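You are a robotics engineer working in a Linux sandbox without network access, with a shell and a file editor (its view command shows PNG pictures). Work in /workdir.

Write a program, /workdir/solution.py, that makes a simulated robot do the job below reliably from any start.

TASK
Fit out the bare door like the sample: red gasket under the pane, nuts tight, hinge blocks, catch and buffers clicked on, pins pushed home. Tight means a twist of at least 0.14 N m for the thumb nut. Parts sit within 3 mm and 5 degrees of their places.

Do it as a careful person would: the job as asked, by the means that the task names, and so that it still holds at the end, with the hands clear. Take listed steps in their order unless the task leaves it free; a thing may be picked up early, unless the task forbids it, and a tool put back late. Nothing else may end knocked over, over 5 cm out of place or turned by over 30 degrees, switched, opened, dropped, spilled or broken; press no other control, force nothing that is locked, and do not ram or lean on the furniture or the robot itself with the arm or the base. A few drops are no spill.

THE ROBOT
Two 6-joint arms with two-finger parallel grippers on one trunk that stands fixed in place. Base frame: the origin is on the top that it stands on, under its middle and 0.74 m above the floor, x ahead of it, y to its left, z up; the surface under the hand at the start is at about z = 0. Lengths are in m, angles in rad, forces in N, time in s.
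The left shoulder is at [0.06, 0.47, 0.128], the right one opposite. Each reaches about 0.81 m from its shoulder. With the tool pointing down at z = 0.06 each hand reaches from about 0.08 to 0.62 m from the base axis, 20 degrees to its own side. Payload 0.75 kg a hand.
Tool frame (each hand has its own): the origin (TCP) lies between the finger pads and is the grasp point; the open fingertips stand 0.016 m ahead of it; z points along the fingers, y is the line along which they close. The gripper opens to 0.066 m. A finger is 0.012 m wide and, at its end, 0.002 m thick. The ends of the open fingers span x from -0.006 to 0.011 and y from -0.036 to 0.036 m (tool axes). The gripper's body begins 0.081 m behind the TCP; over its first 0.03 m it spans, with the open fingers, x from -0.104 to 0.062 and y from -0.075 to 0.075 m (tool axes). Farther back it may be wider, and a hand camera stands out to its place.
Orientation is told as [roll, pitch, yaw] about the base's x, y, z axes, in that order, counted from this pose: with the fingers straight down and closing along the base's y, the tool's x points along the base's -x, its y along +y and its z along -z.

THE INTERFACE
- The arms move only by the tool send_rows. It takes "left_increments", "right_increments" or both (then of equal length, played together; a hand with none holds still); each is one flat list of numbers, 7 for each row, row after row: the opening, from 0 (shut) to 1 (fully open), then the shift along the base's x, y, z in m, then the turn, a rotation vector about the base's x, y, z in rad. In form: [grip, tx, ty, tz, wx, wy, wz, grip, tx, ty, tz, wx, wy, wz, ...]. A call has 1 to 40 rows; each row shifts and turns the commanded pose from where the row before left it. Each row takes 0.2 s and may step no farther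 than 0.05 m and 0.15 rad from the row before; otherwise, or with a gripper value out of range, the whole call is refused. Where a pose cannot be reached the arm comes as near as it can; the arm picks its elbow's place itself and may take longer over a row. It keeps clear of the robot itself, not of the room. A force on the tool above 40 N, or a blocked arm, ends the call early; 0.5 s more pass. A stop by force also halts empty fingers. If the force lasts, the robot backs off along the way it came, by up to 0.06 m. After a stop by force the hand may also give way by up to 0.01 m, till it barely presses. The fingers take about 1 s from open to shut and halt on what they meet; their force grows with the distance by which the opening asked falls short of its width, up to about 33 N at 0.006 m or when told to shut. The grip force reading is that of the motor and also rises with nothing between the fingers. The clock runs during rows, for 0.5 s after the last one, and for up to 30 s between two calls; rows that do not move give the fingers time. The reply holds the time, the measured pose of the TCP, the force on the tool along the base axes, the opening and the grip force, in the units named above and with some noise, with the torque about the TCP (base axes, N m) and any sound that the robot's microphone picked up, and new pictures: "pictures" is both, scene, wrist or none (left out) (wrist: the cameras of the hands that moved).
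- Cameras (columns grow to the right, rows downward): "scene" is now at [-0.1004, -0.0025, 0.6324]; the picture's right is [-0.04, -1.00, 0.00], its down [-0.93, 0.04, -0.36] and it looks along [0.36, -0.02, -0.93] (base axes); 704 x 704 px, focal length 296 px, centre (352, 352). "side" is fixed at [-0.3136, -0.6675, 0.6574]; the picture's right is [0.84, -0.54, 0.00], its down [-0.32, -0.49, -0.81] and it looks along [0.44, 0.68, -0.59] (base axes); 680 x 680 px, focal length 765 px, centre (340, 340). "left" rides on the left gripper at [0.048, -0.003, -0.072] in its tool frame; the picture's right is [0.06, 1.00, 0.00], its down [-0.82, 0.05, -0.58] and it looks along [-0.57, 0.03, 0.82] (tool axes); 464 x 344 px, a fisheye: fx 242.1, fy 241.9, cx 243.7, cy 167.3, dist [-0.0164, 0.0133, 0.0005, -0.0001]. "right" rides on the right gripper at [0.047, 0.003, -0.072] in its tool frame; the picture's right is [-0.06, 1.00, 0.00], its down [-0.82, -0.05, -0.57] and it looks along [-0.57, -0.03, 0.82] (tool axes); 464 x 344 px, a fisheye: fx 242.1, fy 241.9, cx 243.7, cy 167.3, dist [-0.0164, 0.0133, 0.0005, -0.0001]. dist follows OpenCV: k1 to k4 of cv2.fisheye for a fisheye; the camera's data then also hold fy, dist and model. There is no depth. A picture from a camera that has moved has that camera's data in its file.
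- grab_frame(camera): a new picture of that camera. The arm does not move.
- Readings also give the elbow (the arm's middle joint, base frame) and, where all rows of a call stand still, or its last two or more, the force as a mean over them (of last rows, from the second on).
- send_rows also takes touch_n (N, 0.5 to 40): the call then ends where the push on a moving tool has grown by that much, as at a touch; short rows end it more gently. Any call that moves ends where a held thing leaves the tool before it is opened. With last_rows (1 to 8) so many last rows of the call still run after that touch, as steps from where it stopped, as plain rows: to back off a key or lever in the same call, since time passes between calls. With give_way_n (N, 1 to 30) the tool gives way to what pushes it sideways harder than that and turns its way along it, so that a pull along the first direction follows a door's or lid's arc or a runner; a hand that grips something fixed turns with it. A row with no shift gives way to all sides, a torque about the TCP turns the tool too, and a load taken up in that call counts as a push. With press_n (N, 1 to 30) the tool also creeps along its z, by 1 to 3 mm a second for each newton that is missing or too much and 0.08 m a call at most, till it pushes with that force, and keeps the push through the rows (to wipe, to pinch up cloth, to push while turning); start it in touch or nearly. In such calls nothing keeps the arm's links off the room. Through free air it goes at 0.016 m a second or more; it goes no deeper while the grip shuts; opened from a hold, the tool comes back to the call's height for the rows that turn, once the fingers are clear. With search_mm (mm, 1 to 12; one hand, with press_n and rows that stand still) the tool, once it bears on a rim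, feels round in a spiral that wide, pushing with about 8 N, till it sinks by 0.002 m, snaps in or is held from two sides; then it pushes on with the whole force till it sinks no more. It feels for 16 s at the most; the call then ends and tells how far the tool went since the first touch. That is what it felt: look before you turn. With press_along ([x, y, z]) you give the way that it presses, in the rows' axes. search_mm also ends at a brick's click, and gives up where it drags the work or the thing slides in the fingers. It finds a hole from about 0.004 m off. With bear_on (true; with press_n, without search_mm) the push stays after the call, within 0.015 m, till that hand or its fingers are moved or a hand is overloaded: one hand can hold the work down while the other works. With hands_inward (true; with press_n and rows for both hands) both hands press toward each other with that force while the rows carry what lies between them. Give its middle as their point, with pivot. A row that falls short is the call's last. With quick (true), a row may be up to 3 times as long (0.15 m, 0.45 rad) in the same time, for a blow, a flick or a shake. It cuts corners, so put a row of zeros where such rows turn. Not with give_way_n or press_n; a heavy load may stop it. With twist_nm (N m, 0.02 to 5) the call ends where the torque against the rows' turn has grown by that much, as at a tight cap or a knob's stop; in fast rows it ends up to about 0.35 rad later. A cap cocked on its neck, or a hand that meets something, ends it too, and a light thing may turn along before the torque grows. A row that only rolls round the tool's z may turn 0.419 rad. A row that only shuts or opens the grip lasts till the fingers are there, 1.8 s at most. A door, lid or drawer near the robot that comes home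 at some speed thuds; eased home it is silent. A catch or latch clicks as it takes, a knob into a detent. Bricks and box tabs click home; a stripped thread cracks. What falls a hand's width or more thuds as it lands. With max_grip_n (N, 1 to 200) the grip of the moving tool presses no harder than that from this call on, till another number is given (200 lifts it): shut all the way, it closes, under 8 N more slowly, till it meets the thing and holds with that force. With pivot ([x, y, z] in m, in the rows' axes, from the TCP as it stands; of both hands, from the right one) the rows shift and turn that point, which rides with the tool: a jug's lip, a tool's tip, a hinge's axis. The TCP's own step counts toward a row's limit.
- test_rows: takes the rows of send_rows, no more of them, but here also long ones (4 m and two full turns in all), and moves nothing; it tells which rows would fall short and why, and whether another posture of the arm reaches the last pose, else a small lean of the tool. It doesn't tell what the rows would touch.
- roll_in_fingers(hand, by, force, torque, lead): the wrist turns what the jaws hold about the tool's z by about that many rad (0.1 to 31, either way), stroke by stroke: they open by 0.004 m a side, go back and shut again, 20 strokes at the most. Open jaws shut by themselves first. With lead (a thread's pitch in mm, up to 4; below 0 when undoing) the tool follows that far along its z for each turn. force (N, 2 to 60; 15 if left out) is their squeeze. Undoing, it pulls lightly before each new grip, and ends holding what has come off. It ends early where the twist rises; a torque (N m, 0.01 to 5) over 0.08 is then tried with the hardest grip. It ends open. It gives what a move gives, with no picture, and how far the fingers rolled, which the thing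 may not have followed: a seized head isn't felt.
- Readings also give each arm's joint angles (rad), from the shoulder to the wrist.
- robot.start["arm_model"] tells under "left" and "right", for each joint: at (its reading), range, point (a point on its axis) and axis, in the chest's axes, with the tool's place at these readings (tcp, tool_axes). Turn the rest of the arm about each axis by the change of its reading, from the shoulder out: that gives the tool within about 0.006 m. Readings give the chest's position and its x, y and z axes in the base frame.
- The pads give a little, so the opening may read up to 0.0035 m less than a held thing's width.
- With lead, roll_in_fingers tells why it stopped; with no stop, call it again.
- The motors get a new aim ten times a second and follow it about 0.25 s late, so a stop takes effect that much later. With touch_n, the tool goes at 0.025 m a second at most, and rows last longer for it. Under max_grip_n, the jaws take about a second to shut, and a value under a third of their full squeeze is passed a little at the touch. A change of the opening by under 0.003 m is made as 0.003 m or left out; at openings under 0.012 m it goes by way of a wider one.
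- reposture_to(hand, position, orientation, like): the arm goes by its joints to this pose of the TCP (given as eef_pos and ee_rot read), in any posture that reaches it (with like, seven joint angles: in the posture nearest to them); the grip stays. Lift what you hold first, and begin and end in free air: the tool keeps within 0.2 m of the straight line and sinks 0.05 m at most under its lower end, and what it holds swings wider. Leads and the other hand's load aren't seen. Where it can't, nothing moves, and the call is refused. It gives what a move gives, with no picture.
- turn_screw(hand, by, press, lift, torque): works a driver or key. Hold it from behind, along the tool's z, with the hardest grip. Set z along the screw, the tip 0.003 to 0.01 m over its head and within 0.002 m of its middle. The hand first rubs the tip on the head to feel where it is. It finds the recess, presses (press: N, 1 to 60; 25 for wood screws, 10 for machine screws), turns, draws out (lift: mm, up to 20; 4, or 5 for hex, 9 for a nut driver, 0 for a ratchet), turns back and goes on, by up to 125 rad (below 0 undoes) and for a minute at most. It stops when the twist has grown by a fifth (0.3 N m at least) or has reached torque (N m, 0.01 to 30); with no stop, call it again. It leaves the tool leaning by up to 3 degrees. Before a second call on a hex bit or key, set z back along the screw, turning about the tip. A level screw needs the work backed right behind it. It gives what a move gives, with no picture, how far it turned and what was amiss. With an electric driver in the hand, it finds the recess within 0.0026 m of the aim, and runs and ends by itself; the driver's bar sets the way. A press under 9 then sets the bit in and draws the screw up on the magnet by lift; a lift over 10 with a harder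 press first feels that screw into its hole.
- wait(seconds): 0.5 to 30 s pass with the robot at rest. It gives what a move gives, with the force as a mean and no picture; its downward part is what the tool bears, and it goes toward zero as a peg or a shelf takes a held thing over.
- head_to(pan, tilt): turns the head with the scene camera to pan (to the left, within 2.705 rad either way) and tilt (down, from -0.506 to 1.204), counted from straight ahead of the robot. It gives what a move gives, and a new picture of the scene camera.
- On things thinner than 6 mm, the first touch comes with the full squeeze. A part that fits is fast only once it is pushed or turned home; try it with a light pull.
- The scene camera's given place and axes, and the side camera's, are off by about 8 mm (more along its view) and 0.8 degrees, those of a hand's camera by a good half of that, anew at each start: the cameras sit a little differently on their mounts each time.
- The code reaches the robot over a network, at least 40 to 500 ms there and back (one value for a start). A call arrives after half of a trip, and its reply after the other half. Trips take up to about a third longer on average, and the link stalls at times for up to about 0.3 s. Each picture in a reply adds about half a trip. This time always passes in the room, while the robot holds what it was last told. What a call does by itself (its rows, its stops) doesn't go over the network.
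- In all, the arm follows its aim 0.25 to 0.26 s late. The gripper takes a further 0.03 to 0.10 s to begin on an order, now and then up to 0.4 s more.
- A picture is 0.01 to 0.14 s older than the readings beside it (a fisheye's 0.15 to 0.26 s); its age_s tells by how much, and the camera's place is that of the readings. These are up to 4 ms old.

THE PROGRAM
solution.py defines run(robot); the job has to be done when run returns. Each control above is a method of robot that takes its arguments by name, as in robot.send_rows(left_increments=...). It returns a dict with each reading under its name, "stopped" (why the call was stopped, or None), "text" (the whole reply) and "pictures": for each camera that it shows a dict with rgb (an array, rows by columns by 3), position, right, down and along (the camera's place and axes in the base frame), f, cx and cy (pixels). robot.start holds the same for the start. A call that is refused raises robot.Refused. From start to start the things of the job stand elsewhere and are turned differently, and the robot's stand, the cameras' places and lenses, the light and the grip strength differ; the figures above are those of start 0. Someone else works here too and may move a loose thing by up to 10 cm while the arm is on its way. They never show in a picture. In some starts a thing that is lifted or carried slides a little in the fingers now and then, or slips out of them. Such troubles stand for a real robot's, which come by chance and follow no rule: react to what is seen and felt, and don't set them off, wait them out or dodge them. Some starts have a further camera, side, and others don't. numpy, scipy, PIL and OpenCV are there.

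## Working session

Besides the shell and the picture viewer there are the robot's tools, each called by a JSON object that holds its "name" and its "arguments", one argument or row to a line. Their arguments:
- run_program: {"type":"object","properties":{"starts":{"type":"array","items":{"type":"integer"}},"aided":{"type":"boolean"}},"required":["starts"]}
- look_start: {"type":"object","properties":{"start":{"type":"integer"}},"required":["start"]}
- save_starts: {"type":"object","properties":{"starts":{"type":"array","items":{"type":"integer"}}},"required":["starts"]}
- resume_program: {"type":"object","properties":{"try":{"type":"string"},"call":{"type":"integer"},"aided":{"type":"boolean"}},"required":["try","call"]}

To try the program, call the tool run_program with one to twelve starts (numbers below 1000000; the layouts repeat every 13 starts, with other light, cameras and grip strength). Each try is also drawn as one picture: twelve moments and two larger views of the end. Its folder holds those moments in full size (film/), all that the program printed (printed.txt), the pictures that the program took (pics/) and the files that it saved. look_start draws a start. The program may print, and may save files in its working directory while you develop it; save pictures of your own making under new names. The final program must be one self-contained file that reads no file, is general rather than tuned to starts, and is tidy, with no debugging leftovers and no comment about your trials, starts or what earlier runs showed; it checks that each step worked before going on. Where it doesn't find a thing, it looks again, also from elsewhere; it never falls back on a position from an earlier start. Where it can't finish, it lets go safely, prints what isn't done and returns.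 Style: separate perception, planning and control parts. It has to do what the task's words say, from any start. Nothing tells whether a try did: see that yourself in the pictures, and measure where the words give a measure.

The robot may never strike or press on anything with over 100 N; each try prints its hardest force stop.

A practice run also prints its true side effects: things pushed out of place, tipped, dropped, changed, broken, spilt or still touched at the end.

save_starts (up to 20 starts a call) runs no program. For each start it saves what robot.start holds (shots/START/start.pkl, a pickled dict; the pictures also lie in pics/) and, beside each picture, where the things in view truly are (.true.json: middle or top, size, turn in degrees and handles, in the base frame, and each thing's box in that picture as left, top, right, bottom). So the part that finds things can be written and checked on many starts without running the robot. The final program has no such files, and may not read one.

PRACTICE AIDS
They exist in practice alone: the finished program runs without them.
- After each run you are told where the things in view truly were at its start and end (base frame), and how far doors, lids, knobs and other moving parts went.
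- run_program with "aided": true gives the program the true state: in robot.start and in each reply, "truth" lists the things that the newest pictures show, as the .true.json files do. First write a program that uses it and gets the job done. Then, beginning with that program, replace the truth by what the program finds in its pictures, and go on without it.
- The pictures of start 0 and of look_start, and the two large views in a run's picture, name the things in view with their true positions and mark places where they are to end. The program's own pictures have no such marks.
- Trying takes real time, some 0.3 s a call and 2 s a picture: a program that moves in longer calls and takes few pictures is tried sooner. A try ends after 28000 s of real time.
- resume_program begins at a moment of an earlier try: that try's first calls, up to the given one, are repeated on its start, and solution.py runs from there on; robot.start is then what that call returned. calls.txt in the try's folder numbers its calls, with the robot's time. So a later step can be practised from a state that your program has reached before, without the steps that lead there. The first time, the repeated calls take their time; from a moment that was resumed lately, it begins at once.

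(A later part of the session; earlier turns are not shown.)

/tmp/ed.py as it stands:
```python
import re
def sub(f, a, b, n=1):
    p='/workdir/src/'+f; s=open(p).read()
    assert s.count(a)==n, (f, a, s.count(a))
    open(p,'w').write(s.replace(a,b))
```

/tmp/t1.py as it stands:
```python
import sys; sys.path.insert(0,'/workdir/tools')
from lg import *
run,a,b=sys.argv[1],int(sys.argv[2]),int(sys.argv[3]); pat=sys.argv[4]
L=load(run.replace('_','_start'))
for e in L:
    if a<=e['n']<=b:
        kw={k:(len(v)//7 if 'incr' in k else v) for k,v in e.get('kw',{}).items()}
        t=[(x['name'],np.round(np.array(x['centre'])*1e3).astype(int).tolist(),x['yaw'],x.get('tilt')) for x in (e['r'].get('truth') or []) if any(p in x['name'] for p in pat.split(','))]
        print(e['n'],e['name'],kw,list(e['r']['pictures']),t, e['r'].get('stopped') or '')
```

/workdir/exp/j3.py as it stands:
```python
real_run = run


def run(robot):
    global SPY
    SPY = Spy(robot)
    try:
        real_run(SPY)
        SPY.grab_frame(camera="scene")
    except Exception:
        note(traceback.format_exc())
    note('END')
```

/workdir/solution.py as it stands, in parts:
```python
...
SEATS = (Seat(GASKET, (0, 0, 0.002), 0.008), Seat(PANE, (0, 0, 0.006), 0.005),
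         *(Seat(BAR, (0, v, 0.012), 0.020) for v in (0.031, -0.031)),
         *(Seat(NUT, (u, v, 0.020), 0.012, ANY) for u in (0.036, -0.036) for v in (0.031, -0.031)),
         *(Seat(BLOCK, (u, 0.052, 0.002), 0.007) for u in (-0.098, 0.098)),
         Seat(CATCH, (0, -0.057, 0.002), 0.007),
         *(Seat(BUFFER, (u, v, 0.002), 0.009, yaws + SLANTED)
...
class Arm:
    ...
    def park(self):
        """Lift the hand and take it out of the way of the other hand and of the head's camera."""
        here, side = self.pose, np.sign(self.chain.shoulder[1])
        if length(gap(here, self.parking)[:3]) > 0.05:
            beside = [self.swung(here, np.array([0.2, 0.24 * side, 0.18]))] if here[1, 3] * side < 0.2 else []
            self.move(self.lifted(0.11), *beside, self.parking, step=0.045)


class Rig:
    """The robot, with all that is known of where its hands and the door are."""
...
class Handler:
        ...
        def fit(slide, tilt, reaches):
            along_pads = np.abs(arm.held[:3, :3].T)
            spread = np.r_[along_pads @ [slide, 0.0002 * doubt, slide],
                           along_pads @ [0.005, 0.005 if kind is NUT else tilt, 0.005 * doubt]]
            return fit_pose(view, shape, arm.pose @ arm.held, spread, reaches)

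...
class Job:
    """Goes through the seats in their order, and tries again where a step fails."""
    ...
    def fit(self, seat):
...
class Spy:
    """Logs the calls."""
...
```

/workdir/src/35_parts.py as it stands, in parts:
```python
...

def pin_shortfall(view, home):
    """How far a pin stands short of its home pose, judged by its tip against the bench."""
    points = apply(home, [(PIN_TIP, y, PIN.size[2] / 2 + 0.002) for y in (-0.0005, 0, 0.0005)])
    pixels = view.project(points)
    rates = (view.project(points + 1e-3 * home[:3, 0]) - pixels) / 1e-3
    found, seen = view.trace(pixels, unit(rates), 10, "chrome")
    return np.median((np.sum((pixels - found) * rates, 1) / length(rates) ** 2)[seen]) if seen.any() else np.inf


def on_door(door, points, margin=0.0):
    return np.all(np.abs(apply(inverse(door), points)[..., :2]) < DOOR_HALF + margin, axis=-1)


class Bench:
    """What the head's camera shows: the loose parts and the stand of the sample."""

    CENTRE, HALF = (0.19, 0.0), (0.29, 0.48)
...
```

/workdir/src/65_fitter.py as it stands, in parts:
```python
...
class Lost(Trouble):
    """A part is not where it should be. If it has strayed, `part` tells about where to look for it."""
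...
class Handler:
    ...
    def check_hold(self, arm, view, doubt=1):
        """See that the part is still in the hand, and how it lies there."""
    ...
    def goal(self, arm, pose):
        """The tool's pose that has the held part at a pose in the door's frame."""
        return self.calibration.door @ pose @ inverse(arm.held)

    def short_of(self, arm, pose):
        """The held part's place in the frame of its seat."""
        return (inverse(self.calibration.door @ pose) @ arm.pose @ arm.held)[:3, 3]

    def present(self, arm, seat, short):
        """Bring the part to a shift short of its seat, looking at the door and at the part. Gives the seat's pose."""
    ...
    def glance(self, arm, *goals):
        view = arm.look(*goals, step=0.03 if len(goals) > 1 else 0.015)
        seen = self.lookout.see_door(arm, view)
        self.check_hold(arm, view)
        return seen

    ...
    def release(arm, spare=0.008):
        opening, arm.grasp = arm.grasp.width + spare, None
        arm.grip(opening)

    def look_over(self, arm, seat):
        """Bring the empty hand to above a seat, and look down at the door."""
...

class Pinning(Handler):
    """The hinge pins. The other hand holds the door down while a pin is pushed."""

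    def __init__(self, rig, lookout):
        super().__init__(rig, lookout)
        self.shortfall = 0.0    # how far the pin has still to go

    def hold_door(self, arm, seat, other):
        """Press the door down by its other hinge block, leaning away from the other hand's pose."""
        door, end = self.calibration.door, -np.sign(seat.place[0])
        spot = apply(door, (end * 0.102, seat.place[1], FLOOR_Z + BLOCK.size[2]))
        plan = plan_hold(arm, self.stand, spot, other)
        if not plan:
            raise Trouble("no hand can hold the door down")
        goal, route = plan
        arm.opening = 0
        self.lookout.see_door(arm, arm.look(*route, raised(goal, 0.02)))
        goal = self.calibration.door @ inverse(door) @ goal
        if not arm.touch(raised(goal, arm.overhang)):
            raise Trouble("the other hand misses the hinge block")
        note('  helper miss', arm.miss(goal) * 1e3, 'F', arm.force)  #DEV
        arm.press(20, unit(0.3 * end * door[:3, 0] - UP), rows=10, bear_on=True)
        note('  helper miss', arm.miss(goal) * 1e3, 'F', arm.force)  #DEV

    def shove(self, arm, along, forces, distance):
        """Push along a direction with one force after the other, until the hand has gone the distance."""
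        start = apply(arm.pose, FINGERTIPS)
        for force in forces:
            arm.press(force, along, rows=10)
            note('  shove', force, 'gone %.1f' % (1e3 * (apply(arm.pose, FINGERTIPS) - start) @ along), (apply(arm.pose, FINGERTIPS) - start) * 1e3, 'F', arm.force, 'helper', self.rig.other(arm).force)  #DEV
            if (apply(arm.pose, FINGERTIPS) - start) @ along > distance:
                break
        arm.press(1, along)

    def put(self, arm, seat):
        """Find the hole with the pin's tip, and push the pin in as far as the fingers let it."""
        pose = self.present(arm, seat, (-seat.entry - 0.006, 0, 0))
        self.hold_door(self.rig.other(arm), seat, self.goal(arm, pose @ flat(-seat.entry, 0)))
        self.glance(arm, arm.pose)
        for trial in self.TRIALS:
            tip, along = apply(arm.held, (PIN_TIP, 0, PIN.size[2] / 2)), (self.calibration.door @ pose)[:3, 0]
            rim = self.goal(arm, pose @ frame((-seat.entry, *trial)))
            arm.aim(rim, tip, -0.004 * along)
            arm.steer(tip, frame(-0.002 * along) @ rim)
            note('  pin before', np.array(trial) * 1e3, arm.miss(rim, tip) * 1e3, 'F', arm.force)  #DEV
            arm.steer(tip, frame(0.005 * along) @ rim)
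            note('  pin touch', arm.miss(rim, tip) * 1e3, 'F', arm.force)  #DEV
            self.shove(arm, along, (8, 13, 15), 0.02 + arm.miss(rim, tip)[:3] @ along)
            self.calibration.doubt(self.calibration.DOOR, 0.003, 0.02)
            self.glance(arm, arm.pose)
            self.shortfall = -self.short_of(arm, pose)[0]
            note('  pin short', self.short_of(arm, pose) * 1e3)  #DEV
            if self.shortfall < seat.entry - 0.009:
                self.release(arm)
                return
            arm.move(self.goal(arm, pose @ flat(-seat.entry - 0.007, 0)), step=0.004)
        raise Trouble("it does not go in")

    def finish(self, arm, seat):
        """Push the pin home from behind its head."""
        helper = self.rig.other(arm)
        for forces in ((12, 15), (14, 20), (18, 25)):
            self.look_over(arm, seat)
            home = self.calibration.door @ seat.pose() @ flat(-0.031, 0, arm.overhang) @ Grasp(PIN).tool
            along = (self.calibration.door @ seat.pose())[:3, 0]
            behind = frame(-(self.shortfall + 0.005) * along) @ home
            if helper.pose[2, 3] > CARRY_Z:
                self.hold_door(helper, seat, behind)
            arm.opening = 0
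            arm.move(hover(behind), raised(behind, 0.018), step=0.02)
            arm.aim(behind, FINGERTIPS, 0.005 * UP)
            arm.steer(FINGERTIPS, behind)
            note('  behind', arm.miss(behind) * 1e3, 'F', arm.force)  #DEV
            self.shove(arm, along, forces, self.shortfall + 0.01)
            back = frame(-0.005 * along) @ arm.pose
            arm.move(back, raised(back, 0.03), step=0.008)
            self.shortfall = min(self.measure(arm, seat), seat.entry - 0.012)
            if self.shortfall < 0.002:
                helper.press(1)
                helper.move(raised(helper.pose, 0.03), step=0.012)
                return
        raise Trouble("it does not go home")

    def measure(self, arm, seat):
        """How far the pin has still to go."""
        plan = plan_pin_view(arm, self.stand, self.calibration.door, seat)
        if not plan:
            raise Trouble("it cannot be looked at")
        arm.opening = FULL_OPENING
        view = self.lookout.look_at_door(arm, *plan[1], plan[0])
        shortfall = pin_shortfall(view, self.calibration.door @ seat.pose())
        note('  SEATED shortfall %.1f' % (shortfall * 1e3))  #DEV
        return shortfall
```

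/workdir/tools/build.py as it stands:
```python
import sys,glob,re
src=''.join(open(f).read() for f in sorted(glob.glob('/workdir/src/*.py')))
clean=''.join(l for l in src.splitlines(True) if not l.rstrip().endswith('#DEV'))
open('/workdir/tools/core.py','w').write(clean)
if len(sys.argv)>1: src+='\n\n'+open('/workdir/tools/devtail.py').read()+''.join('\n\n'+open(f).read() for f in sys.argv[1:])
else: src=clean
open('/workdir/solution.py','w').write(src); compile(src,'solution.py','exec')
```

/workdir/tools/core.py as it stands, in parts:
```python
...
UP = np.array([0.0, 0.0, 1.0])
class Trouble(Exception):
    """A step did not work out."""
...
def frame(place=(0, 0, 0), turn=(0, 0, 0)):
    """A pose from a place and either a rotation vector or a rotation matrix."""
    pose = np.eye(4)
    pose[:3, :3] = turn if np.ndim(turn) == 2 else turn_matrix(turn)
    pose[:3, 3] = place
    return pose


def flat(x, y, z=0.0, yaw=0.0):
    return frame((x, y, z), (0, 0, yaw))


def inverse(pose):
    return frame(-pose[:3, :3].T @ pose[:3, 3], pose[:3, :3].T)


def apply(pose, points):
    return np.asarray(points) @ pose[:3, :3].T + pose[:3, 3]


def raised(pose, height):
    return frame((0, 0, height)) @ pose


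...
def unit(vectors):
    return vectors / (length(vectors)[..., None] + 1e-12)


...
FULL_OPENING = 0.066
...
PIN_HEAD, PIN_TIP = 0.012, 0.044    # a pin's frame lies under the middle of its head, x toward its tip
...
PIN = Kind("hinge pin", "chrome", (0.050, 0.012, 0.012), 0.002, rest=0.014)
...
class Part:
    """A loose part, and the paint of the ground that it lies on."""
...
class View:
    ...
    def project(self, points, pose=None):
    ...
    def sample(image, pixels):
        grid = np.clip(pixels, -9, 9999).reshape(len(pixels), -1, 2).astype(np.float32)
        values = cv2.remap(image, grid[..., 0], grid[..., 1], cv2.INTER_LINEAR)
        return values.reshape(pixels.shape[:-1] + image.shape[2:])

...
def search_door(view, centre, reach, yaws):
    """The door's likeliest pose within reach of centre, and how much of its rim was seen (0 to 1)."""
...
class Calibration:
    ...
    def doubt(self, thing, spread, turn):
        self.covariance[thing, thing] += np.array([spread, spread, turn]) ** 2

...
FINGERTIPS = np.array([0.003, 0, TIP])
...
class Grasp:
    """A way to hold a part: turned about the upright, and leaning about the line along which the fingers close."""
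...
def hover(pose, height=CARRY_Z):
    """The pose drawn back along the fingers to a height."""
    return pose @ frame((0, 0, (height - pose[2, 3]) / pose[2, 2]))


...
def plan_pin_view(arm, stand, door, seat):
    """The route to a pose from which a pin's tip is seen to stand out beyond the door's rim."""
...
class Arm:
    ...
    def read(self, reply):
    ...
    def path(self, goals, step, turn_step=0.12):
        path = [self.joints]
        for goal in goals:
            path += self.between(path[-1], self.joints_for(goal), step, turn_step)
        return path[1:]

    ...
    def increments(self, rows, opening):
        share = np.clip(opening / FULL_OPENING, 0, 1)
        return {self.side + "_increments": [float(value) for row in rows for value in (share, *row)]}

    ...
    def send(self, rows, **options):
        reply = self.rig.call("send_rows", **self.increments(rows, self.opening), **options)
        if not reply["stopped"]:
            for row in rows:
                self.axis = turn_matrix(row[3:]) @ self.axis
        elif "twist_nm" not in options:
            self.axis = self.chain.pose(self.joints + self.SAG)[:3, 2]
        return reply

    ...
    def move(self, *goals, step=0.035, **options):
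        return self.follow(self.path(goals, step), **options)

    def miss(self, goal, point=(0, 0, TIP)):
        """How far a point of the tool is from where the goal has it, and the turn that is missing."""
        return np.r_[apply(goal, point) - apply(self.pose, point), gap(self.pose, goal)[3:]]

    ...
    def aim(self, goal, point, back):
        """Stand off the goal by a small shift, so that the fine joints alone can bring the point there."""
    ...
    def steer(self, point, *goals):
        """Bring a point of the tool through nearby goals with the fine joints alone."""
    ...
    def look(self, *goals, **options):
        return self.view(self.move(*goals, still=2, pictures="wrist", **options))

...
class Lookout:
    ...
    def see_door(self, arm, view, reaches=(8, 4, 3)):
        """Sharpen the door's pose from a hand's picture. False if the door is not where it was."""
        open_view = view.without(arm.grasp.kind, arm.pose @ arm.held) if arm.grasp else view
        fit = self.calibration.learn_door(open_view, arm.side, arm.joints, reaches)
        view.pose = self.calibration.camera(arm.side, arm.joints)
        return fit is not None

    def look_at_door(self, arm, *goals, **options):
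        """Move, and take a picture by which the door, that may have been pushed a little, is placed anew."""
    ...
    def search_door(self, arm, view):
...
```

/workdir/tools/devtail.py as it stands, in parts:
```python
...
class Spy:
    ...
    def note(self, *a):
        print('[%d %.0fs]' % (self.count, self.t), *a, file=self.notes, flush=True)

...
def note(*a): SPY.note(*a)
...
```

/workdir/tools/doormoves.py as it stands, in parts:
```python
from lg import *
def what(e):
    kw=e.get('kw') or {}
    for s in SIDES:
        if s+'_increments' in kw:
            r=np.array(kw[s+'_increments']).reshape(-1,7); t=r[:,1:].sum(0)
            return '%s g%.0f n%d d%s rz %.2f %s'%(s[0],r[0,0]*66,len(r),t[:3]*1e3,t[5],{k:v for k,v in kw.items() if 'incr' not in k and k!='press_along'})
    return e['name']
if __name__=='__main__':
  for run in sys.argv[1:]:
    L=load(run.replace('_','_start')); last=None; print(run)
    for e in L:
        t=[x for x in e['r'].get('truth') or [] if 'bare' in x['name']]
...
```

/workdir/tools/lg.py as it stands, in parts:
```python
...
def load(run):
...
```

```bash
cd /workdir && ./py /tmp/t1.py 016_44 753 790 "bare,pin" | cut -c1-260 | sed 's/send_rows//; s/_increments//' | head -40; ./py /tmp/t1.py 016_50 926 947 "bare,pin" | cut -c1-260 | sed 's/send_rows//; s/_increments//'
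```

```text
753  {'right': 3} [] [('bare housing door', [160, -33, 16], -103.0, 0), ('hinge pin', [238, -250, 20], -175.0, 90), ('hinge pin', [224, 12, 26], 167.0, 90)] 
754  {'right': 10, 'press_n': 20, 'press_along': [-0.06689013566793522, -0.27945396237952425, -0.9578262852202338], 'bear_on': True} [] [('bare housing door', [160, -33, 16], -103.0, 0), ('hinge pin', [238, -250, 20], -175.0, 90), ('hinge p
755  {'left': 3, 'pictures': 'wrist'} ['left'] [('bare housing door', [160, -33, 16], -103.0, 0), ('hinge pin', [238, -250, 20], -175.0, 90), ('hinge pin', [224, 12, 26], 167.0, 90)] 
756  {'left': 2} [] [('bare housing door', [160, -33, 16], -103.0, 0), ('hinge pin', [238, -250, 20], -175.0, 90), ('hinge pin', [222, 8, 32], 157.0, 88)] 
757  {'left': 2} [] [('bare housing door', [160, -33, 16], -103.0, 0), ('hinge pin', [238, -250, 20], -175.0, 90), ('hinge pin', [222, 12, 25], 160.0, 89)] 
758  {'left': 2} [] [('bare housing door', [160, -33, 16], -103.0, 0), ('hinge pin', [238, -250, 20], -175.0, 90), ('hinge pin', [222, 12, 28], 160.0, 89)] 
759  {'left': 2} [] [('bare housing door', [160, -33, 16], -103.0, 0), ('hinge pin', [238, -250, 20], -175.0, 90), ('hinge pin', [224, 12, 29], 163.0, 89)] 
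760  {'left': 5} [] [('bare housing door', [160, -33, 16], -103.0, 0), ('hinge pin', [238, -250, 20], -175.0, 90), ('hinge pin', [225, 15, 29], 169.0, 90)] 
761  {'left': 10, 'press_n': 8, 'press_along': [0.23302615724150638, 0.972470467439118, 0.0]} [] [('bare housing door', [160, -33, 16], -103.0, 0), ('hinge pin', [238, -250, 20], -175.0, 90), ('hinge pin', [228, 31, 25], -180.0, 93)] 
762  {'left': 10, 'press_n': 13, 'press_along': [0.23302615724150638, 0.972470467439118, 0.0]} [] [('bare housing door', [162, -17, 16], -100.0, 0), ('hinge pin', [238, -250, 20], -175.0, 90), ('hinge pin', [226, 51, 26], 176.0, 92)] 
763  {'left': 8, 'press_n': 1, 'press_along': [0.23302615724150638, 0.972470467439118, 0.0]} [] [('bare housing door', [162, -16, 16], -100.0, 0), ('hinge pin', [238, -250, 20], -175.0, 90), ('hinge pin', [226, 52, 26], 176.0, 91)] 
764  {'left': 3, 'pictures': 'wrist'} ['left'] [('bare housing door', [162, -16, 16], -100.0, 0), ('hinge pin', [238, -250, 20], -175.0, 90), ('hinge pin', [226, 52, 26], 176.0, 91)] 
765  {'left': 1} [] [('bare housing door', [162, -16, 16], -100.0, 0), ('hinge pin', [238, -250, 20], -175.0, 90), ('hinge pin', [227, 52, 26], -178.0, 92)] 
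766  {'left': 7, 'pictures': 'wrist'} ['left'] [('bare housing door', [162, -15, 16], -100.0, 0), ('hinge pin', [238, -250, 20], -175.0, 90), ('hinge pin', [227, 54, 26], -178.0, 92)] 
767  {'left': 4} [] [('bare housing door', [162, -15, 16], -100.0, 0), ('hinge pin', [238, -250, 20], -175.0, 90), ('hinge pin', [227, 54, 26], -178.0, 92)] 
768  {'left': 3} [] [('bare housing door', [162, -15, 16], -100.0, 0), ('hinge pin', [238, -250, 20], -175.0, 90), ('hinge pin', [227, 54, 25], -174.0, 93)] 
769  {'left': 3} [] [('bare housing door', [162, -15, 16], -100.0, 0), ('hinge pin', [238, -250, 20], -175.0, 90), ('hinge pin', [227, 54, 25], -173.0, 93)] 
770  {'left': 10, 'press_n': 12, 'press_along': [0.1696841089491362, 0.9854985049050747, 0.0]} [] [('bare housing door', [162, -15, 16], -100.0, 0), ('hinge pin', [238, -250, 20], -175.0, 90), ('hinge pin', [227, 54, 25], -179.0, 92)] 
771  {'left': 8, 'press_n': 1, 'press_along': [0.1696841089491362, 0.9854985049050747, 0.0]} [] [('bare housing door', [162, -15, 16], -100.0, 0), ('hinge pin', [238, -250, 20], -175.0, 90), ('hinge pin', [227, 54, 26], 180.0, 92)] 
772  {'left': 5} [] [('bare housing door', [162, -15, 16], -99.0, 0), ('hinge pin', [238, -250, 20], -175.0, 90), ('hinge pin', [227, 54, 26], -178.0, 92)] 
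773 test_rows {'left': 11} [] [('bare housing door', [162, -15, 16], -99.0, 0), ('hinge pin', [238, -250, 20], -175.0, 90), ('hinge pin', [227, 54, 26], -178.0, 92)] 
774  {'left': 18, 'pictures': 'wrist'} ['left'] [('bare housing door', [162, -15, 16], -99.0, 0), ('hinge pin', [238, -250, 20], -175.0, 90), ('hinge pin', [227, 54, 26], -178.0, 92)] 
775  {'left': 4, 'pictures': 'wrist'} ['left'] [('bare housing door', [162, -15, 16], -99.0, 0), ('hinge pin', [238, -250, 20], -175.0, 90), ('hinge pin', [227, 54, 26], -178.0, 92)] 
776  {'left': 16} [] [('bare housing door', [162, -15, 16], -99.0, 0), ('hinge pin', [238, -250, 20], -175.0, 90), ('hinge pin', [227, 54, 26], -178.0, 92)] 
777  {'left': 3} [] [('bare housing door', [162, -15, 16], -99.0, 0), ('hinge pin', [238, -250, 20], -175.0, 90), ('hinge pin', [227, 54, 25], -174.0, 93)] 
778  {'left': 3} [] [('bare housing door', [162, -15, 16], -99.0, 0), ('hinge pin', [238, -250, 20], -175.0, 90), ('hinge pin', [227, 54, 25], -173.0, 93)] 
779  {'left': 10, 'press_n': 14, 'press_along': [0.16728656533802574, 0.985908314731855, 0.0]} [] [('bare housing door', [163, -10, 16], -98.0, 0), ('hinge pin', [238, -250, 20], -175.0, 90), ('hinge pin', [225, 61, 26], -178.0, 92)] 
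780  {'left': 8, 'press_n': 1, 'press_along': [0.16728656533802574, 0.985908314731855, 0.0]} [] [('bare housing door', [163, -9, 16], -97.0, 0), ('hinge pin', [238, -250, 20], -175.0, 90), ('hinge pin', [225, 62, 26], -177.0, 92)] 
781  {'left': 5} [] [('bare housing door', [163, -9, 16], -97.0, 0), ('hinge pin', [238, -250, 20], -175.0, 90), ('hinge pin', [225, 62, 26], -15.0, 92)] 
782 test_rows {'left': 11} [] [('bare housing door', [163, -9, 16], -97.0, 0), ('hinge pin', [238, -250, 20], -175.0, 90), ('hinge pin', [225, 62, 26], -15.0, 92)] 
783  {'left': 18, 'pictures': 'wrist'} ['left'] [('bare housing door', [163, -9, 16], -97.0, 0), ('hinge pin', [238, -250, 20], -175.0, 90), ('hinge pin', [225, 62, 26], -15.0, 92)] 
784  {'left': 4, 'pictures': 'wrist'} ['left'] [('bare housing door', [163, -9, 16], -97.0, 0), ('hinge pin', [238, -250, 20], -175.0, 90), ('hinge pin', [225, 62, 26], -15.0, 92)] 
785  {'left': 16} [] [('bare housing door', [163, -9, 16], -97.0, 0), ('hinge pin', [238, -250, 20], -175.0, 90), ('hinge pin', [225, 62, 26], -15.0, 92)] 
786  {'left': 3} [] [('bare housing door', [163, -9, 16], -97.0, 0), ('hinge pin', [238, -250, 20], -175.0, 90), ('hinge pin', [225, 62, 25], -19.0, 93)] 
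787  {'left': 3} [] [('bare housing door', [163, -9, 16], -97.0, 0), ('hinge pin', [238, -250, 20], -175.0, 90), ('hinge pin', [225, 62, 25], -19.0, 93)] 
788  {'left': 10, 'press_n': 18, 'press_along': [0.1293965589963555, 0.9915929258117478, 0.0]} [] [('bare housing door', [165, -3, 16], -96.0, 0), ('hinge pin', [238, -250, 20], -175.0, 90), ('hinge pin', [225, 70, 26], -14.0, 92)] 
789  {'left': 8, 'press_n': 1, 'press_along': [0.1293965589963555, 0.9915929258117478, 0.0]} [] [('bare housing door', [166, -2, 16], -95.0, 0), ('hinge pin', [238, -250, 20], -175.0, 90), ('hinge pin', [225, 72, 26], -15.0, 92)] 
790  {'left': 5} [] [('bare housing door', [166, -2, 16], -95.0, 0), ('hinge pin', [238, -250, 20], -175.0, 90), ('hinge pin', [225, 71, 26], -8.0, 92)] 
926  {'left': 9} [] [('bare housing door', [164, 32, 16], -74.0, 0), ('hinge pin', [187, 141, 26], -164.0, 90), ('hinge pin', [229, -10, 26], -3.0, 89)] 
927  {'left': 2} [] [('bare housing door', [164, 32, 16], -74.0, 0), ('hinge pin', [187, 141, 26], -164.0, 90), ('hinge pin', [229, -10, 26], -2.0, 89)] 
928  {'left': 3} [] [('bare housing door', [164, 32, 16], -74.0, 0), ('hinge pin', [187, 141, 26], -164.0, 90), ('hinge pin', [229, -10, 25], -1.0, 89)] 
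929  {'left': 10, 'press_n': 20, 'press_along': [-0.08394028492908134, 0.2748141843233642, -0.9578262852202338], 'bear_on': True} [] [('bare housing door', [164, 32, 16], -74.0, 0), ('hinge pin', [187, 141, 26], -164.0, 90), ('hinge pin', [
930  {'right': 3, 'pictures': 'wrist'} ['right'] [('bare housing door', [164, 32, 16], -74.0, 0), ('hinge pin', [187, 141, 26], -164.0, 90), ('hinge pin', [229, -10, 25], 0.0, 89)] 
931  {'right': 2} [] [('bare housing door', [164, 32, 16], -74.0, 0), ('hinge pin', [187, 141, 26], -164.0, 90), ('hinge pin', [228, -6, 34], -41.0, 88)] 
932  {'right': 2} [] [('bare housing door', [164, 32, 16], -74.0, 0), ('hinge pin', [187, 141, 26], -164.0, 90), ('hinge pin', [231, -8, 30], -40.0, 88)] 
933  {'right': 3} [] [('bare housing door', [164, 32, 16], -74.0, 0), ('hinge pin', [187, 141, 26], -164.0, 90), ('hinge pin', [231, -12, 28], -20.0, 89)] 
934  {'right': 4} [] [('bare housing door', [164, 31, 16], -75.0, 0), ('hinge pin', [187, 140, 26], -164.0, 90), ('hinge pin', [230, -16, 27], 2.0, 89)] 
935  {'right': 10, 'press_n': 8, 'press_along': [0.29131619408377335, -0.9566268212132385, 0.0]} [] [('bare housing door', [164, 31, 16], -75.0, 0), ('hinge pin', [188, 140, 26], -165.0, 90), ('hinge pin', [235, -34, 26], 27.0, 91)] 
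936  {'right': 8, 'press_n': 1, 'press_along': [0.29131619408377335, -0.9566268212132385, 0.0]} [] [('bare housing door', [164, 31, 16], -75.0, 0), ('hinge pin', [188, 140, 26], -165.0, 90), ('hinge pin', [235, -34, 26], 26.0, 91)] 
937  {'right': 3, 'pictures': 'wrist'} ['right'] [('bare housing door', [164, 31, 16], -75.0, 0), ('hinge pin', [188, 140, 26], -165.0, 90), ('hinge pin', [235, -34, 26], 25.0, 91)] 
938  {'right': 1} [] [('bare housing door', [163, 30, 16], -75.0, 0), ('hinge pin', [188, 139, 26], -165.0, 90), ('hinge pin', [235, -35, 26], 20.0, 91)] 
939  {'right': 8, 'pictures': 'wrist'} ['right'] [('bare housing door', [163, 28, 16], -76.0, 0), ('hinge pin', [189, 136, 26], -166.0, 90), ('hinge pin', [233, -39, 26], 23.0, 92)] 
940  {'right': 5} [] [('bare housing door', [163, 28, 16], -76.0, 0), ('hinge pin', [189, 136, 26], -166.0, 90), ('hinge pin', [233, -39, 26], 23.0, 92)] 
941  {'right': 3} [] [('bare housing door', [163, 28, 16], -76.0, 0), ('hinge pin', [189, 136, 26], -166.0, 90), ('hinge pin', [233, -39, 26], 23.0, 92)] 
942  {'right': 2} [] [('bare housing door', [163, 28, 16], -76.0, 0), ('hinge pin', [189, 136, 26], -166.0, 90), ('hinge pin', [233, -39, 26], 23.0, 92)] 
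943  {'right': 10, 'press_n': 12, 'press_along': [0.2539292329642393, -0.9672227998998953, 0.0]} [] [('bare housing door', [162, 26, 16], -77.0, 0), ('hinge pin', [191, 134, 26], -167.0, 90), ('hinge pin', [234, -59, 26], 8.0, 89)] 
944  {'right': 8, 'press_n': 1, 'press_along': [0.2539292329642393, -0.9672227998998953, 0.0]} [] [('bare housing door', [162, 25, 16], -77.0, 0), ('hinge pin', [191, 133, 26], -167.0, 90), ('hinge pin', [234, -60, 26], 8.0, 89)] 
945  {'right': 5} [] [('bare housing door', [162, 25, 16], -78.0, 0), ('hinge pin', [191, 133, 26], -168.0, 90), ('hinge pin', [234, -60, 26], 12.0, 90)] 
946 test_rows {'right': 11} [] [('bare housing door', [162, 25, 16], -78.0, 0), ('hinge pin', [191, 133, 26], -168.0, 90), ('hinge pin', [234, -60, 26], 12.0, 90)] 
947  {'right': 18, 'pictures': 'wrist'} ['right'] [('bare housing door', [162, 25, 16], -78.0, 0), ('hinge pin', [191, 133, 26], -168.0, 90), ('hinge pin', [234, -60, 26], 12.0, 90)] 
```

```bash
cd /workdir && ls runs | awk -F_ '{print $1}' | uniq -c | tr '\n' ' '; echo; grep -l "hinge pin" runs/*/notes.txt | tr '\n' ' '; echo; ls old exp; grep -h "heard\|HEARD" runs/016_start50/notes.txt | tail -8
```

```text
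      1 002       3 003       6 004       6 005       6 006       4 007       3 008       6 009       6 010       8 011       2 012       6 013       1 014       2 015      12 016 
runs/005_start0/notes.txt runs/005_start1/notes.txt runs/005_start2/notes.txt runs/005_start3/notes.txt runs/005_start4/notes.txt runs/005_start5/notes.txt runs/009_start0/notes.txt runs/009_start1/notes.txt runs/009_start2/notes.txt runs/009_start3/notes.txt runs/009_start4/notes.txt runs/009_start5/notes.txt runs/010_start0/notes.txt runs/010_start1/notes.txt runs/010_start2/notes.txt runs/010_start3/notes.txt runs/010_start4/notes.txt runs/010_start5/notes.txt runs/011_start22/notes.txt runs/011_start26/notes.txt runs/012_start26/notes.txt runs/013_start32/notes.txt runs/016_start41/notes.txt runs/016_start42/notes.txt runs/016_start43/notes.txt runs/016_start44/notes.txt runs/016_start45/notes.txt runs/016_start46/notes.txt runs/016_start47/notes.txt runs/016_start48/notes.txt runs/016_start49/notes.txt runs/016_start50/notes.txt runs/016_start51/notes.txt runs/016_start53/notes.txt 
exp:
e1.py
e1run.py
e2.py
e3.py
e4.py
j1.py
j2.py
j3.py
k1.py
k2.py

old:
src_009
src_010
src_011
src_012
src_016
src_a
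[631 1282s]   > send_rows  heard: snap
[652 1325s]   > send_rows  heard: snap
[700 1408s]   > send_rows  heard: snap
[725 1458s]   > send_rows  heard: snap
[744 1493s]   > send_rows  heard: snap
[784 1571s]   > send_rows  heard: snap
[823 1652s]   > send_rows  heard: snap
```

```bash
cd /workdir && for s in 0 1 2; do echo "== 009_$s"; awk '/PLACE.*hinge pin at \(-?80/{f=1} f' runs/009_start$s/notes.txt | grep -v "    dip\|  door ok\|  held \|locate" | cut -c1-150 | head -24; done; ./py tools/doormoves.py 009_0 009_1 009_2 2>&1 | grep -i "pi\|009" | cut -c1-150 | head -40
```

```text
== 009_0
== 009_1
== 009_2
009_0
009_1
009_2
```

```bash
cd /workdir && grep -c "hinge pin" runs/005_start*/notes.txt runs/009_start*/notes.txt runs/010_start*/notes.txt | tr '\n' ' '; grep -n "class Pinning" -A45 old/src_009/65_fitter.py | head -70; grep -n "pin" old/src_a/*.py | head -30
```

```text
runs/005_start0/notes.txt:2 runs/005_start1/notes.txt:2 runs/005_start2/notes.txt:2 runs/005_start3/notes.txt:2 runs/005_start4/notes.txt:2 runs/005_start5/notes.txt:2 runs/009_start0/notes.txt:1 runs/009_start1/notes.txt:1 runs/009_start2/notes.txt:1 runs/009_start3/notes.txt:1 runs/009_start4/notes.txt:1 runs/009_start5/notes.txt:1 runs/010_start0/notes.txt:1 runs/010_start1/notes.txt:1 runs/010_start2/notes.txt:1 runs/010_start3/notes.txt:1 runs/010_start4/notes.txt:8 runs/010_start5/notes.txt:13 old/src_a/10_base.py:177:        if self.name == "pin":
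old/src_a/10_base.py:184:PIN_HEAD, PIN_TIP = 0.012, 0.044    # a pin's frame lies under the middle of its head
old/src_a/10_base.py:193:PIN = Kind("pin", "chrome", (0.050, 0.012, 0.012), rest=0.014)
old/src_a/10_base.py:194:CRADLE = Kind("cradle of the pins", "wood", (0.090, 0.080, 0.004))
old/src_a/35_parts.py:40:    """The frame of a pin, from the pose of its middle and its outline."""grep: old/src_009/65_fitter.py: No such file or directory
```

```bash
cd /workdir && for s in 4 5; do echo "== 010_$s"; awk '/PLACE.*hinge pin at \(-?80/{f=1} f' runs/010_start$s/notes.txt | grep -v "    dip\|  door ok\|  held \|locate" | cut -c1-170 | head -30; done; ./py tools/doormoves.py 010_4 010_5 2>&1 | grep -i "hinge pi\|010" | cut -c1-150 | head -30
```

```text
== 010_4
== 010_5
[151 271s] PLACE left hinge pin at (-80, 52) mm on the door
[159 293s]   helper miss [ 0.0 -1.2 -2.4 -5.5  9.9  2.2] F [-1.3 -2.6  9.6]
[160 295s]   helper miss [ -2.9  -9.4  -2.3 -53.7  23.0   2.1] F [ -5.9 -16.3  26.3]
[164 300s]   pin before [ 0.0  0.0] [ 0.4  0.7 -0.0  4.8 -3.3 -3.3] F [-0.7  2.0  1.2]
[165 302s]   pin touch [-0.8 -2.1  0.8 -8.7  0.8 -3.3] F [-0.8 -1.6 -1.4]
[166 304s]   pin press 6 [-1.6 -8.8  3.9 -9.6  5.3 -3.4] F [  3.7 -13.6   0.7] helper [ -5.0 -14.7  24.3]
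[167 306s]   pin press 12 [ -1.1 -13.5   3.2  -0.1   6.4   3.5] F [  2.8 -16.5  -1.1] helper [ -6.8 -15.0  24.9]
[168 308s]   pin press 18 [  0.5 -25.7   2.7  15.3   2.1   5.3] F [  1.0 -20.8  -2.8] helper [ -6.5 -12.5  25.8]
[169 311s]   pin relaxed [  0.7 -26.1   2.4  -0.4  -3.4   3.3] F [-1.0 -8.6 -1.2]
[175 320s]   behind [-0.1 -0.3  0.6 -4.3  6.9 -6.2] F [ 0.3  1.4  2.3]
[177 323s]   home press 12 [ 2.9 -2.1  3.2  4.1 11.8 -1.0] F [  3.0 -11.9   2.2] helper [-4.0 -7.8 25.4]
[178 326s]   home press 18 [ 7.7 -6.4  1.4 38.8  5.8 17.5] F [  2.6 -23.2  -2.5] helper [-6.9 -9.1 26.0]
[179 329s]   home press 24 [ 11.9 -10.9   0.1  51.2   1.1  24.2] F [  1.6 -29.5  -5.8] helper [-5.4 -3.8 27.9]
[180 331s]   relaxed [ 11.7 -12.3  -1.8  17.7  -7.1  18.5] F [-4.2 -2.5  1.7]
[185 339s]   SEATED NONE 
[186 345s] TAKE right hinge pin [ 257.0 -254.1   14.0]
[189 351s]   grasp turn 0 lean 0.0 crowd 0.00 1
[194 366s]   gripped w 9.1 miss [-0.7  1.5  0.3  2.1  3.0 -5.8] F [-0.4  0.8  2.3]
[196 368s] PLACE right hinge pin at (80, 52) mm on the door
[205 388s]   helper miss [-0.0  1.3 -0.6  2.0  6.1  0.7] F [-1.5  8.2 14.5]
[206 390s]   helper miss [-1.4  6.4 -0.6 29.6 15.8  4.1] F [-4.2 12.6 26.7]
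[210 395s]   pin before [ 0.0  0.0] [ -0.0  -1.1   0.3 -10.3   2.5   0.8] F [ 1.4  4.4 -1.6]
[211 397s]   pin touch [ 0.3  0.1  0.2 -0.4  0.8  4.6] F [-0.6  3.7 -3.3]
[212 399s]   pin press 6 [  1.2  12.0   2.5  15.5   0.7   4.6] F [  2.9  10.4   0.1] helper [-4.5 11.1 27.5]
[213 401s]   pin press 12 [ 2.2 19.7  2.0 -0.4  5.2  4.1] F [ 5.1 17.4 -3.9] helper [-4.3  9.7 26.1]
[214 404s]   pin press 18 [ 4.7 23.4  2.0 -8.6  4.0  5.2] F [ 5.3 22.5 -7.1] helper [-3.0  5.6 26.2]
[215 406s]   pin relaxed [ 4.7 23.7  1.4 12.8 -4.8  4.6] F [ 0.8  4.8 -1.9]
[216 407s]   door REJECTED sur 73 share 0.90 58/58 3/16 70/73 14/15 [ 0.0  0.0  0.0  0.0  0.0  0.0]
[221 414s]   behind [-1.3  1.1  0.1  2.5  2.0  2.7] F [-0.5  0.6  2.1]
[223 417s]   home press 12 [  0.6   2.7   4.0 -15.1   8.3   6.6] F [ 4.0 18.9 -5.1] helper [-3.4  5.8 26.2]
010_4
010_5
   178 place hinge pi [-2.0  2.0  2.0] tilt 0 l g0 n10 d[ 0.0  0.0  0.0] rz 0.00 {'press_n': 18}
   179 place hinge pi [-2.0  3.0  1.0] tilt 0 l g0 n10 d[ 0.0  0.0  0.0] rz 0.00 {'press_n': 24}
   214 place hinge pi [-2.0 -3.0 -1.0] tilt 0 r g0 n8 d[ 0.0  0.0  0.0] rz 0.00 {'press_n': 18}
```

```bash
cd /workdir && cat > /tmp/e1.py <<'EOF'
import sys; sys.path.insert(0,'/tmp')
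from ed import sub
import re
s=open('src/65_fitter.py').read()
i=s.index('class Pinning(Handler):')
s=s[:i]+'''class Pinning(Handler):
    """The hinge pins. The loose door would slide before a firm push, so they are pushed by distance."""

    HELD_TO = 0.019     # a pin is still this far from home when the fingers that hold it come to the block

    def __init__(self, rig, lookout):
        super().__init__(rig, lookout)
        self.shortfall = 0.0    # how far the pin has still to go

    def lack(self, arm, tool, along):
        """Look where the door has got to. Gives how far the hand is short of a pose in its frame; None if unseen."""
        view = arm.look(arm.pose)
        self.calibration.doubt(self.calibration.DOOR, 0.003, 0.02)
        if not (self.lookout.see_door(arm, view, (16, 8, 4, 3)) or self.lookout.search_door(arm, view)):
            return None
        if arm.grasp:
            self.check_hold(arm, view)
        note('  lack', arm.miss(self.calibration.door @ tool(), FINGERTIPS) @ np.kron(np.eye(2), along[:3, :3]) * 1e3, 'F', arm.force)  #DEV
        return arm.miss(self.calibration.door @ tool(), FINGERTIPS)[:3] @ along[:3, 0]

    def slide(self, arm, seat, tool):
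        """Push on toward a pose in the door's frame, step by step, until the door goes along. Gives what is left."""
        def axis():
            return self.calibration.door @ seat.pose()

        left = arm.miss(self.calibration.door @ tool(), FINGERTIPS)[:3] @ axis()[:3, 0]
        for _ in range(10):
            if left < 0.001:
                break
            before = axis()
            arm.move(frame(-max(left - 0.008, 0) * before[:3, 0]) @ self.calibration.door @ tool(), step=0.004)
            now = self.lack(arm, tool, before)
            if now is None:
                break
            left = now
            note('  door went %.1f' % (1e3 * (axis() - before)[:3, 3] @ before[:3, 0]))  #DEV
            if (axis() - before)[:3, 3] @ before[:3, 0] > 0.003:
                break
        return left

    def put(self, arm, seat):
        """Find the hole with the pin's tip, and push the pin in as far as the fingers let it."""
        pose = self.present(arm, seat, (-seat.entry - 0.006, 0, 0))
        for trial in self.TRIALS[2:]:
            tip, along = apply(arm.held, (PIN_TIP, 0, PIN.size[2] / 2)), (self.calibration.door @ pose)[:3, 0]
            rim = self.goal(arm, pose @ frame((-seat.entry, *trial)))
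            arm.aim(rim, tip, -0.004 * along)
            for depth in (-0.002, -0.001, 0.003, 0.004):
                arm.steer(tip, frame(depth * along) @ rim)
                note('  pin at', depth * 1e3, -arm.miss(rim, tip) @ np.kron(np.eye(2), (self.calibration.door @ pose)[:3, :3]) * 1e3, 'F', arm.force)  #DEV
            self.shortfall = self.HELD_TO + self.slide(arm, seat, lambda: pose @ flat(-self.HELD_TO, 0) @ inverse(arm.held))
            note('  pin short', self.short_of(arm, pose) * 1e3)  #DEV
            if self.shortfall < seat.entry - 0.011:
                self.release(arm)
                return
            arm.move(self.goal(arm, pose @ flat(-seat.entry - 0.007, 0)), step=0.004)
            self.glance(arm, arm.pose)
        raise Trouble("it does not go in")

    def finish(self, arm, seat):
        """Push the pin home from behind its head."""
        def tool(short):
            return seat.pose() @ flat(-0.031 - short, 0, arm.overhang) @ Grasp(PIN).tool

        for _ in range(3):
            self.shortfall = self.measure(arm, seat)
            if self.shortfall < 0.0015:
                return
            behind = self.calibration.door @ tool(self.shortfall + 0.005)
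            arm.opening = 0
            arm.move(hover(behind), raised(behind, 0.018), step=0.02)
            self.lack(arm, lambda: tool(0), self.calibration.door @ seat.pose())
            behind = self.calibration.door @ tool(self.shortfall + 0.005)
            arm.aim(behind, FINGERTIPS, 0.005 * UP)
            arm.steer(FINGERTIPS, behind)
            note('  behind', arm.miss(behind) * 1e3, 'F', arm.force)  #DEV
            self.slide(arm, seat, lambda: tool(-0.004))
            back = frame(-0.005 * (self.calibration.door @ seat.pose())[:3, 0]) @ arm.pose
            arm.move(back, raised(back, 0.03), step=0.008)
        if self.measure(arm, seat) > 0.0025:
            raise Trouble("it does not go home")

    def measure(self, arm, seat):
        """How far the pin has still to go."""
        self.look_over(arm, seat)
        plan = plan_pin_view(arm, self.stand, self.calibration.door, seat)
        if not plan:
            raise Trouble("it cannot be looked at")
        arm.opening = FULL_OPENING
        view = self.lookout.look_at_door(arm, *plan[1], plan[0])
        shortfall = pin_shortfall(view, self.calibration.door @ seat.pose())
        note('  SEATED shortfall %.1f' % (shortfall * 1e3 if shortfall is not None else np.nan))  #DEV
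        if shortfall is None:
            raise Lost("it is not in its block", Part(PIN, self.calibration.door @ seat.pose(), "steel"))
        return shortfall
'''
open('src/65_fitter.py','w').write(s)
s=open('src/35_parts.py').read()
i=s.index('def pin_shortfall'); j=s.index('def on_door')
s=s[:i]+'''def pin_shortfall(view, home):
    """How far a pin stands short of its home pose, by where the streaks on its chrome end. None if there is no pin."""
    axis, radius, step = home @ frame((0, 0, PIN.size[2] / 2)), PIN.size[2] / 2, 0.0005
    facing = unit(apply(inverse(axis), view.pose[:3, 3]) * [0, 1, 1])
    across = np.arange(-10, 11)[:, None] * step
    arc = across * np.cross(facing, (1, 0, 0)) + np.sqrt(radius ** 2 - across ** 2) * facing
    backs = np.arange(-0.006, 0.046, step)
    grey = view.sample(view.rgb.mean(-1), view.project(apply(axis, arc - backs[:, None, None] * [1, 0, 0])))
    streaks = np.abs(np.diff(grey, 2, axis=1)).sum(1)
    ends = np.arange(16, len(backs) - 8)
    before, after = (np.array([streaks[end + first:end + last].mean() for end in ends]) for first, last in ((-8, 0), (0, 8)))
    best = np.argmax((before - after) / (after + 0.3 * streaks.max()))
    return backs[ends[best]] - PIN_HEAD / 2 if before[best] > max(100, 2.5 * after[best]) else None


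'''+s[j:]
open('src/35_parts.py','w').write(s)
EOF
python3 /tmp/e1.py && python3 tools/build.py exp/j3.py && cat > /tmp/pv3.py <<'EOF'
import sys; sys.path.insert(0,'/workdir/tools')
from lg import *
D=pickle.load(open('/tmp/pinviews.pkl','rb'))
for d in D:
    v=d['view']; v.rgb=v.rgb.astype(np.float32)
    home=d['door']@flat(d['u']/1e3,0.052,0.020,np.pi*(d['u']<0))
    s=pin_shortfall(v,home)
    other=pin_shortfall(v,d['door']@flat(-d['u']/1e3,0.052,0.020,np.pi*(d['u']>0))) if d['u']<0 else 0
    print(f"{d['run'][9:]}:{d['n']} {d['val']} ->",'None' if s is None else '%.1f'%(s*1e3), '' if d['u']>0 else ('(N)' if other is None else '(%.0f)'%(other*1e3)),end=' | ')
EOF
./py /tmp/pv3.py
```

```text
26:863 0.1 -> -0.5 (16) | 26:904 0.0 -> 0.0  | 32:1066 -0.0 -> 0.0 (N) | 32:1130 -0.0 -> -0.5  | 41:808 -0.0 -> 0.0 (N) | 41:854 0.0 -> -0.5  | 42:1237 -0.2 -> -0.5 (19) | 43:840 -0.5 -> -0.5 (18) | 43:906 0.1 -> 0.0  | 44:774 5.0 -> 20.0 (N) | 44:783 5.6 -> 20.0 (N) | 44:792 6.1 -> 20.0 (N) | 44:810 5.2 -> 20.0 (N) | 44:820 5.1 -> 19.5 (N) | 44:829 5.1 -> 19.5 (N) | 44:849 5.2 -> 19.5 (N) | 44:858 5.0 -> 19.5 (N) | 44:867 5.0 -> 19.5 (N) | 44:887 5.0 -> 19.5 (N) | 44:896 5.2 -> 19.5 (N) | 44:905 5.0 -> 19.0 (N) | 44:925 4.9 -> 19.0 (N) | 44:934 5.0 -> 19.0 (N) | 44:943 5.0 -> 19.0 (N) | 44:963 5.3 -> 19.0 (N) | 44:973 5.1 -> 19.0 (N) | 44:984 5.2 -> 18.5 (N) | 44:1004 5.3 -> 18.5 (N) | 44:1013 5.1 -> 18.5 (N) | 44:1022 5.3 -> 18.5 (N) | 44:1042 5.2 -> 19.0 (N) | 44:1051 5.3 -> 19.0 (N) | 44:1061 5.3 -> 19.0 (N) | 44:1084 5.1 -> 19.0 (N) | 44:1096 5.3 -> 18.5 (N) | 44:1105 5.0 -> 18.5 (N) | 44:1127 5.4 -> 18.5 (N) | 44:1137 4.9 -> 18.5 (N) | 44:1148 5.4 -> 18.5 (N) | 45:1048 -0.2 -> 0.0 (20) | 46:853 inf -> 0.0 (N) | 46:863 inf -> 0.0 (N) | 46:873 inf -> 0.0 (N) | 46:894 inf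 -> -0.5 (N) | 46:906 inf -> -1.0 (17) | 46:916 -3.4 -> -0.5 (N) | 46:958 0.2 -> -0.5  | 47:762 4.6 -> 24.0 (N) | 47:771 4.7 -> 24.0 (N) | 47:780 4.8 -> 24.0 (N) | 47:800 4.8 -> 24.0 (N) | 47:809 4.6 -> 24.0 (N) | 47:818 4.8 -> 24.0 (N) | 47:839 4.9 -> 23.5 (N) | 47:848 4.9 -> 24.0 (N) | 47:857 inf -> 24.0 (N) | 47:878 -0.1 -> 1.0 (N) | 47:923 -0.2 -> -1.0  | 48:762 -0.4 -> -0.5 (N) | 48:805 0.0 -> -0.5  | 49:903 inf -> 0.0 (19) | 49:913 inf -> 0.5 (18) | 49:923 -0.7 -> 0.5 (18) | 49:965 -0.3 -> -0.5  | 50:888 -0.1 -> 0.0 (N) | 50:947 -0.1 -> -0.5  | 51:1122 -0.0 -> -0.5 (17) | 51:1166 0.1 -> -0.5  | 53:928 0.0 -> 0.0 (N) | 53:991 -0.1 -> -0.5  | 
```

```bash
cd /workdir && cat > exp/k3.py <<'EOF'
real_run = run


def run(robot):
    global SPY
    SPY = Spy(robot)
    try:
        rig = Rig(SPY); SPY.rig = rig
        job = Job(rig)
        for i in (0, 1, 2, 3, 8, 9, 15, 16):
            job.fit(SEATS[i])
        for arm in rig.arms: arm.park()
        SPY.grab_frame(camera="scene")
    except Exception:
        note(traceback.format_exc())
    note('END')
EOF
python3 tools/build.py exp/k3.py && ./py -c "
import solution as s
print([str(s.SEATS[i]) for i in (8,9,15,16)])"
```

```text
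['hinge block at (-98, 52) mm on the door', 'hinge block at (98, 52) mm on the door', 'hinge pin at (-80, 52) mm on the door', 'hinge pin at (80, 52) mm on the door']
```

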